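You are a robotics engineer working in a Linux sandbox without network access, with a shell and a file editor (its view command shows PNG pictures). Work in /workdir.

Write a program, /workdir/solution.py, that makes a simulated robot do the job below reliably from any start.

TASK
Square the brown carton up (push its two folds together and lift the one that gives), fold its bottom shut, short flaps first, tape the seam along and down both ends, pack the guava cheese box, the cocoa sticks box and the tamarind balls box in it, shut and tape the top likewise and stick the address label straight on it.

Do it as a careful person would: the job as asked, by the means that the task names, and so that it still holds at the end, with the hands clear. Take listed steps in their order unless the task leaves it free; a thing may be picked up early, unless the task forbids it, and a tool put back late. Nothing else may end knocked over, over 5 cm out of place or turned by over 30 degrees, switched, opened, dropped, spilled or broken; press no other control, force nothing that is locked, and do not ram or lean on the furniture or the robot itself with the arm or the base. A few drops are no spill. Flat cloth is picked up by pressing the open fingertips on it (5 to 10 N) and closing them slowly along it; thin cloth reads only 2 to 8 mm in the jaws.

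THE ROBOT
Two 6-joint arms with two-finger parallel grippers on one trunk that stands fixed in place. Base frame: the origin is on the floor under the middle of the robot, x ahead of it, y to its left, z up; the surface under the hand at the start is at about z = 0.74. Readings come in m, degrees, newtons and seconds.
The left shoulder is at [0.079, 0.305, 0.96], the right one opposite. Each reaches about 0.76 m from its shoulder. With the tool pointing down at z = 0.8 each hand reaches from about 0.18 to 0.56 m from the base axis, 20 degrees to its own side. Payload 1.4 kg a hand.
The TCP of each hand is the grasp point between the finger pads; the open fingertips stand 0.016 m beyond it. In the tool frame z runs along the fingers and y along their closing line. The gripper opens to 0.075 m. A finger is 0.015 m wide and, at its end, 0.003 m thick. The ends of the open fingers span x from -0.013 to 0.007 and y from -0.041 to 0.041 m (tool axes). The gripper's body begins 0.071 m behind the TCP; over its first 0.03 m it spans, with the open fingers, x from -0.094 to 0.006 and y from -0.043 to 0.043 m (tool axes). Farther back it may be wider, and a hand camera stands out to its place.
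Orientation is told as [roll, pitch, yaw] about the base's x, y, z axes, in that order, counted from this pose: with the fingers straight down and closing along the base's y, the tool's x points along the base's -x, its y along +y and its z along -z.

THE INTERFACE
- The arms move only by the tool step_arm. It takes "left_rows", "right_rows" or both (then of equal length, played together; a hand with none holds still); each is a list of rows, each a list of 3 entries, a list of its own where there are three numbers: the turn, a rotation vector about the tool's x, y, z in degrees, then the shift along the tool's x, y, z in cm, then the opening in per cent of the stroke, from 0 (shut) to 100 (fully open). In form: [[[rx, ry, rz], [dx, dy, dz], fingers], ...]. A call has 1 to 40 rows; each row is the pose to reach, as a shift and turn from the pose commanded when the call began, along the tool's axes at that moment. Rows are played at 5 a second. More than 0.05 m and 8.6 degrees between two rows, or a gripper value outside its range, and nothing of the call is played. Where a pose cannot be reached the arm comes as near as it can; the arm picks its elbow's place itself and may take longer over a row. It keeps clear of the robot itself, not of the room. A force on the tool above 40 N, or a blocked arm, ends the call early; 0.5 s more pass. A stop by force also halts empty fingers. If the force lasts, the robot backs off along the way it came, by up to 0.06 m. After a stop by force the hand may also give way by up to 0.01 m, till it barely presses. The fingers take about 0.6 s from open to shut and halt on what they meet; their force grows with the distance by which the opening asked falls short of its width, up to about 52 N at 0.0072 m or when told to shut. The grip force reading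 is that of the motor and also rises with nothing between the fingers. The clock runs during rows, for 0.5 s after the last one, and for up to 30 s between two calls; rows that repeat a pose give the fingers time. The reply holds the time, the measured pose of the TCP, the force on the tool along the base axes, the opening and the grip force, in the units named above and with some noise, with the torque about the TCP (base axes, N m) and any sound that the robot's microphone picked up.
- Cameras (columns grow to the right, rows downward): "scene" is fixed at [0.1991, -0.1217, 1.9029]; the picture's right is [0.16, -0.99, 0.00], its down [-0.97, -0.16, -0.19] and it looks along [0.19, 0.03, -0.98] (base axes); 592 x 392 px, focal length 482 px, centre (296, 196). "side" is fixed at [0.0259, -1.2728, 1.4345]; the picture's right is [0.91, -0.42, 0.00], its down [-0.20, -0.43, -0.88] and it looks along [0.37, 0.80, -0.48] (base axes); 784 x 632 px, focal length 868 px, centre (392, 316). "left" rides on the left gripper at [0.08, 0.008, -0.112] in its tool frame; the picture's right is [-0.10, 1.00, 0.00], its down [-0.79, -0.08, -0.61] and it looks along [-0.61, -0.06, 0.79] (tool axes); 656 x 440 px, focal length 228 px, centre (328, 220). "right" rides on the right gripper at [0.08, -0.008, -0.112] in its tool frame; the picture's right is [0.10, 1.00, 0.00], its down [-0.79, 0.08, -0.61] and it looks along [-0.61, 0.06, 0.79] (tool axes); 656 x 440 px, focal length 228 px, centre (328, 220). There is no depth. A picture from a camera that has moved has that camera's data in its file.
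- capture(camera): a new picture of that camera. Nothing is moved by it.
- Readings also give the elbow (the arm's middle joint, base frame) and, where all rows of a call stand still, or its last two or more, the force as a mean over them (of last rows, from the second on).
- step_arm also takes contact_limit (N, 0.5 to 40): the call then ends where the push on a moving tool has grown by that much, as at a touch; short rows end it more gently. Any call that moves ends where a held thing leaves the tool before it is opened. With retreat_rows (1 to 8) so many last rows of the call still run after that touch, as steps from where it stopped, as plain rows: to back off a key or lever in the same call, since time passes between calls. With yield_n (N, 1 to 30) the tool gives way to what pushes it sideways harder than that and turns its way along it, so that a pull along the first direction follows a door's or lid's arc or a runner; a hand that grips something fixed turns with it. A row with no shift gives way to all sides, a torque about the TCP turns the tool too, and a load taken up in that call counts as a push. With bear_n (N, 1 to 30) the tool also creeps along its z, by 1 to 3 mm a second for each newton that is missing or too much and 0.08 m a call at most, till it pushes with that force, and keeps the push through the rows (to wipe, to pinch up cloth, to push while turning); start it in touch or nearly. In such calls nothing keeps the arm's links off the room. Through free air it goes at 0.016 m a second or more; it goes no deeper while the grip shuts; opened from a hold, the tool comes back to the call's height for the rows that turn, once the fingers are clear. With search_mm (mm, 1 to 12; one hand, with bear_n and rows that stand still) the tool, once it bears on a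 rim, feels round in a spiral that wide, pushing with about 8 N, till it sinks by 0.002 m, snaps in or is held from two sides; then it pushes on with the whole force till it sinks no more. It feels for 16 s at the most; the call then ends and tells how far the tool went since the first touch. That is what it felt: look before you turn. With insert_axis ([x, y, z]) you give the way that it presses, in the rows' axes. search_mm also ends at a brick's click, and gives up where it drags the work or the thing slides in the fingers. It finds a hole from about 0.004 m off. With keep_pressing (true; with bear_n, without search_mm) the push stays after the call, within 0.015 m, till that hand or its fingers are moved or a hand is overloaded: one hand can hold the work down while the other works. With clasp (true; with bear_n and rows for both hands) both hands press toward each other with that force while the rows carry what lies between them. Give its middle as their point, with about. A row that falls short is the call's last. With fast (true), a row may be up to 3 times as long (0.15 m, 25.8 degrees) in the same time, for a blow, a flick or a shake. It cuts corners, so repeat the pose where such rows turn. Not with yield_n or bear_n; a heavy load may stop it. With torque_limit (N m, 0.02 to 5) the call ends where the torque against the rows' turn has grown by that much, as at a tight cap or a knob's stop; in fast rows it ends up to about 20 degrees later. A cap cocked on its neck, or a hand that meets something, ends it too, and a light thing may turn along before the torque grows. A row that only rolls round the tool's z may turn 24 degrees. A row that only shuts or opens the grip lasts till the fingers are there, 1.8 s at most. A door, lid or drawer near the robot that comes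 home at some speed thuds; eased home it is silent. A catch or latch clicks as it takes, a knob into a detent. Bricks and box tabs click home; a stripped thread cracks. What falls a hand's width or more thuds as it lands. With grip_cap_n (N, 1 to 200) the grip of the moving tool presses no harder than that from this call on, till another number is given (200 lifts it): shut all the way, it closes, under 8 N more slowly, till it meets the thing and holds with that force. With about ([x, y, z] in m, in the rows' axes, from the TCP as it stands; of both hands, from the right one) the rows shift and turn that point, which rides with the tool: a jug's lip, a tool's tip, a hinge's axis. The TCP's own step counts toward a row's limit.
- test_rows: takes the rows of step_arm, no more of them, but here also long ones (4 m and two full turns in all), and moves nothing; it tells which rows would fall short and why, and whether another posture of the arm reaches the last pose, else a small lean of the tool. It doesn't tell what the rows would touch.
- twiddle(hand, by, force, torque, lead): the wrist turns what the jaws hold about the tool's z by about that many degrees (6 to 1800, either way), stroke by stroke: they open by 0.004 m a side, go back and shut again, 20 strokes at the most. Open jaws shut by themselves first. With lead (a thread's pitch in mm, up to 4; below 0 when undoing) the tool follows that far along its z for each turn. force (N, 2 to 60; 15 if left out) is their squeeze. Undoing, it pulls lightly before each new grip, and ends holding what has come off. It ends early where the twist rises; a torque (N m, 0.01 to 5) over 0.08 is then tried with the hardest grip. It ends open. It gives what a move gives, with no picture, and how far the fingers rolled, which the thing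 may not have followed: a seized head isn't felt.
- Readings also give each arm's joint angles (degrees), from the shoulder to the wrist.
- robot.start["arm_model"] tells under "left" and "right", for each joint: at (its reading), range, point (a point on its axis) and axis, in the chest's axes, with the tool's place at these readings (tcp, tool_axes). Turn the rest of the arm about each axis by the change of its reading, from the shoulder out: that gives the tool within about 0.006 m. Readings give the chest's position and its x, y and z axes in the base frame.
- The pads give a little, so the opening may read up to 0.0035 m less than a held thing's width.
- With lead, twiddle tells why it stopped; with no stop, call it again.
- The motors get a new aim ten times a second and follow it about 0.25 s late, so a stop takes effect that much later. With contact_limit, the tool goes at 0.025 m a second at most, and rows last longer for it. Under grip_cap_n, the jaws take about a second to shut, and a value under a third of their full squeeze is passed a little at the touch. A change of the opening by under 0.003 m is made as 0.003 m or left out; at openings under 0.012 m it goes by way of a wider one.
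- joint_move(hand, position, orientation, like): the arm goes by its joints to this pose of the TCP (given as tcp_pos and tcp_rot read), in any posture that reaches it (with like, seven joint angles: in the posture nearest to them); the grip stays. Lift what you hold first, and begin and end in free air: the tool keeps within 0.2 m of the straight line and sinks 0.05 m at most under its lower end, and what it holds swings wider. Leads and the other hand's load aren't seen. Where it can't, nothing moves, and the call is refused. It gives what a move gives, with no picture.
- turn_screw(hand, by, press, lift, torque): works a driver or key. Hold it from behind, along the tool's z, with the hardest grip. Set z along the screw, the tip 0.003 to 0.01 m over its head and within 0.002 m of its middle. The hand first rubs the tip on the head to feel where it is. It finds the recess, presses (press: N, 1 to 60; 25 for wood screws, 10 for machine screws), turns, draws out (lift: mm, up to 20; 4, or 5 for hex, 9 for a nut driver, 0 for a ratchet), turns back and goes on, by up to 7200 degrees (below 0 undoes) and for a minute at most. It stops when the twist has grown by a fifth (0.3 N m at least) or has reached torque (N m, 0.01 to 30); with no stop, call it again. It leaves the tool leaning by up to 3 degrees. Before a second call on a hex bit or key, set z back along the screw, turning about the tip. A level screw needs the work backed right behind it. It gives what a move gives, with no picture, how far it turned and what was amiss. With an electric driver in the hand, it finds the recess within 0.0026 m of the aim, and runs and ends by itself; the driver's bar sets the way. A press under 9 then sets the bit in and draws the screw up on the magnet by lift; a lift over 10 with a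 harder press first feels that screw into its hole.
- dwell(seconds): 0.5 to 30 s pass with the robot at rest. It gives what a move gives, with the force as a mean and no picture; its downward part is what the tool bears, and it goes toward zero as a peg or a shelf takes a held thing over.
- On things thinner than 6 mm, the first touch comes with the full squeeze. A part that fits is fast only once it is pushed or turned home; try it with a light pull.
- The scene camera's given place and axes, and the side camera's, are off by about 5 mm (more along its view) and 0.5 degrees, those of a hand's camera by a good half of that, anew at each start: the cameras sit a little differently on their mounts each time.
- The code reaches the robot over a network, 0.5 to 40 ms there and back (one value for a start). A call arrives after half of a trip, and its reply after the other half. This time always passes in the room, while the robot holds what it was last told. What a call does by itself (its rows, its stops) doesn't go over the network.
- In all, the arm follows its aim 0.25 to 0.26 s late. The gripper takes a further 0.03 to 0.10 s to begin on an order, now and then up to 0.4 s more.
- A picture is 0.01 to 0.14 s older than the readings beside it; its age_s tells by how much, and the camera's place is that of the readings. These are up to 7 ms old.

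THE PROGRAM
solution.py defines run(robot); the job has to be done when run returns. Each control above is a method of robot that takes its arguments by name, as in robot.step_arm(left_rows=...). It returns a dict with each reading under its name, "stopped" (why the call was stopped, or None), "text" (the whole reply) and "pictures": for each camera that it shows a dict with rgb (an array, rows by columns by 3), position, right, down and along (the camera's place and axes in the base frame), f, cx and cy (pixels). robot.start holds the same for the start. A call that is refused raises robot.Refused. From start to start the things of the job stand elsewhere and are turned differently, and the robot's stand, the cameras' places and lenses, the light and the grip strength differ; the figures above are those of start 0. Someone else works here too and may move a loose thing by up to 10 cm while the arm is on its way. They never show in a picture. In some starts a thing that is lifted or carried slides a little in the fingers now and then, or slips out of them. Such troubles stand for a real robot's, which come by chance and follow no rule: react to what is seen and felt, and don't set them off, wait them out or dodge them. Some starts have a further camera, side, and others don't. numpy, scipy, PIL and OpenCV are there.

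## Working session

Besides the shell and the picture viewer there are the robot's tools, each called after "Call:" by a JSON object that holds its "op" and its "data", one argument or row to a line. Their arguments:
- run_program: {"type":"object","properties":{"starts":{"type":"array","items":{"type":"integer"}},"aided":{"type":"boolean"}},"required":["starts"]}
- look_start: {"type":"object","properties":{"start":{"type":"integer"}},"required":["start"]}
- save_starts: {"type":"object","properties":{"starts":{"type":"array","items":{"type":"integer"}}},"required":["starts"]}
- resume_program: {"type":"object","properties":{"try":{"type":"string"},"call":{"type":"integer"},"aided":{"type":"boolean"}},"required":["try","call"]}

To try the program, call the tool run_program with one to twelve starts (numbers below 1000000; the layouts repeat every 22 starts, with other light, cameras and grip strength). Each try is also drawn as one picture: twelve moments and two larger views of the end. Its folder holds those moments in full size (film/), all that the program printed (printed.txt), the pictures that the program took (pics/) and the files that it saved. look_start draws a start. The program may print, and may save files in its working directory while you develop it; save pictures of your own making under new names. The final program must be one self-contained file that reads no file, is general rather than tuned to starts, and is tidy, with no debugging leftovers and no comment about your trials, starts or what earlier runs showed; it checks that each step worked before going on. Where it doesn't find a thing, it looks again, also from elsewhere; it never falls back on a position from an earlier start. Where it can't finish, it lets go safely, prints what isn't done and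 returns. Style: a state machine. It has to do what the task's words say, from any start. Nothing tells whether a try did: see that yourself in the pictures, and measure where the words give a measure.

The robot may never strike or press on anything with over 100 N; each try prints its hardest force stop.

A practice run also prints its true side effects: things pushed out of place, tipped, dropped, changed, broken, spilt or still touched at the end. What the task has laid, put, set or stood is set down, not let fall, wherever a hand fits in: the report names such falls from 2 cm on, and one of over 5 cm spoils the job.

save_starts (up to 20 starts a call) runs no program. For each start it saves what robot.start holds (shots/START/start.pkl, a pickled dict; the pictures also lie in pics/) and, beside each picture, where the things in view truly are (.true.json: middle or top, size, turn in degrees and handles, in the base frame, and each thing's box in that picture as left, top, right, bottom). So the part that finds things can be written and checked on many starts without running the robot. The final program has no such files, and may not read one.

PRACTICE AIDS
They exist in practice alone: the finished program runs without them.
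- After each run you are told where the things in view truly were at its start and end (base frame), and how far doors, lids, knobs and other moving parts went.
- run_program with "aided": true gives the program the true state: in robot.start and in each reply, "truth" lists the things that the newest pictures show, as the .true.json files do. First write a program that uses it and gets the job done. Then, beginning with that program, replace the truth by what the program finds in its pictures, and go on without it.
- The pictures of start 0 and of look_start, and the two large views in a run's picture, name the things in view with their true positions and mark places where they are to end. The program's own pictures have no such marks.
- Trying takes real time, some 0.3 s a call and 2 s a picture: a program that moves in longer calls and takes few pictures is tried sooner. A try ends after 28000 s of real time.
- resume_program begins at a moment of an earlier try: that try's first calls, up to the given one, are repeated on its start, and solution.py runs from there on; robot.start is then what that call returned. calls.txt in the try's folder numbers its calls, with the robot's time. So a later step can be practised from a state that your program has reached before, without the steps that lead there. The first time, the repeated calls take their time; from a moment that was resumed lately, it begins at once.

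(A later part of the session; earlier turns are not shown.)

View /workdir/tmp/bot.png

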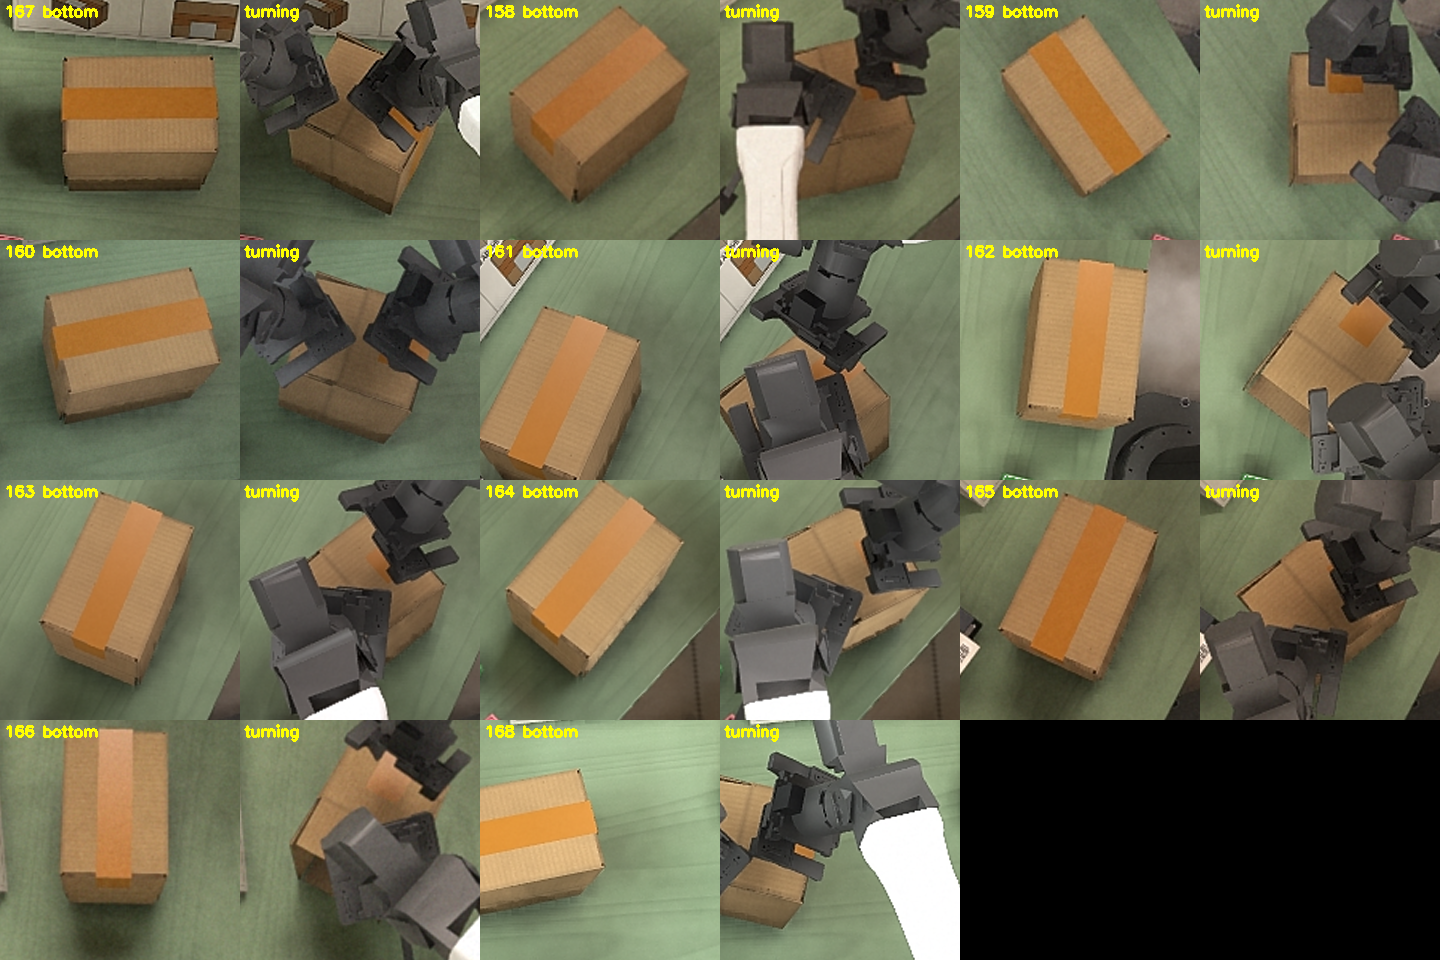

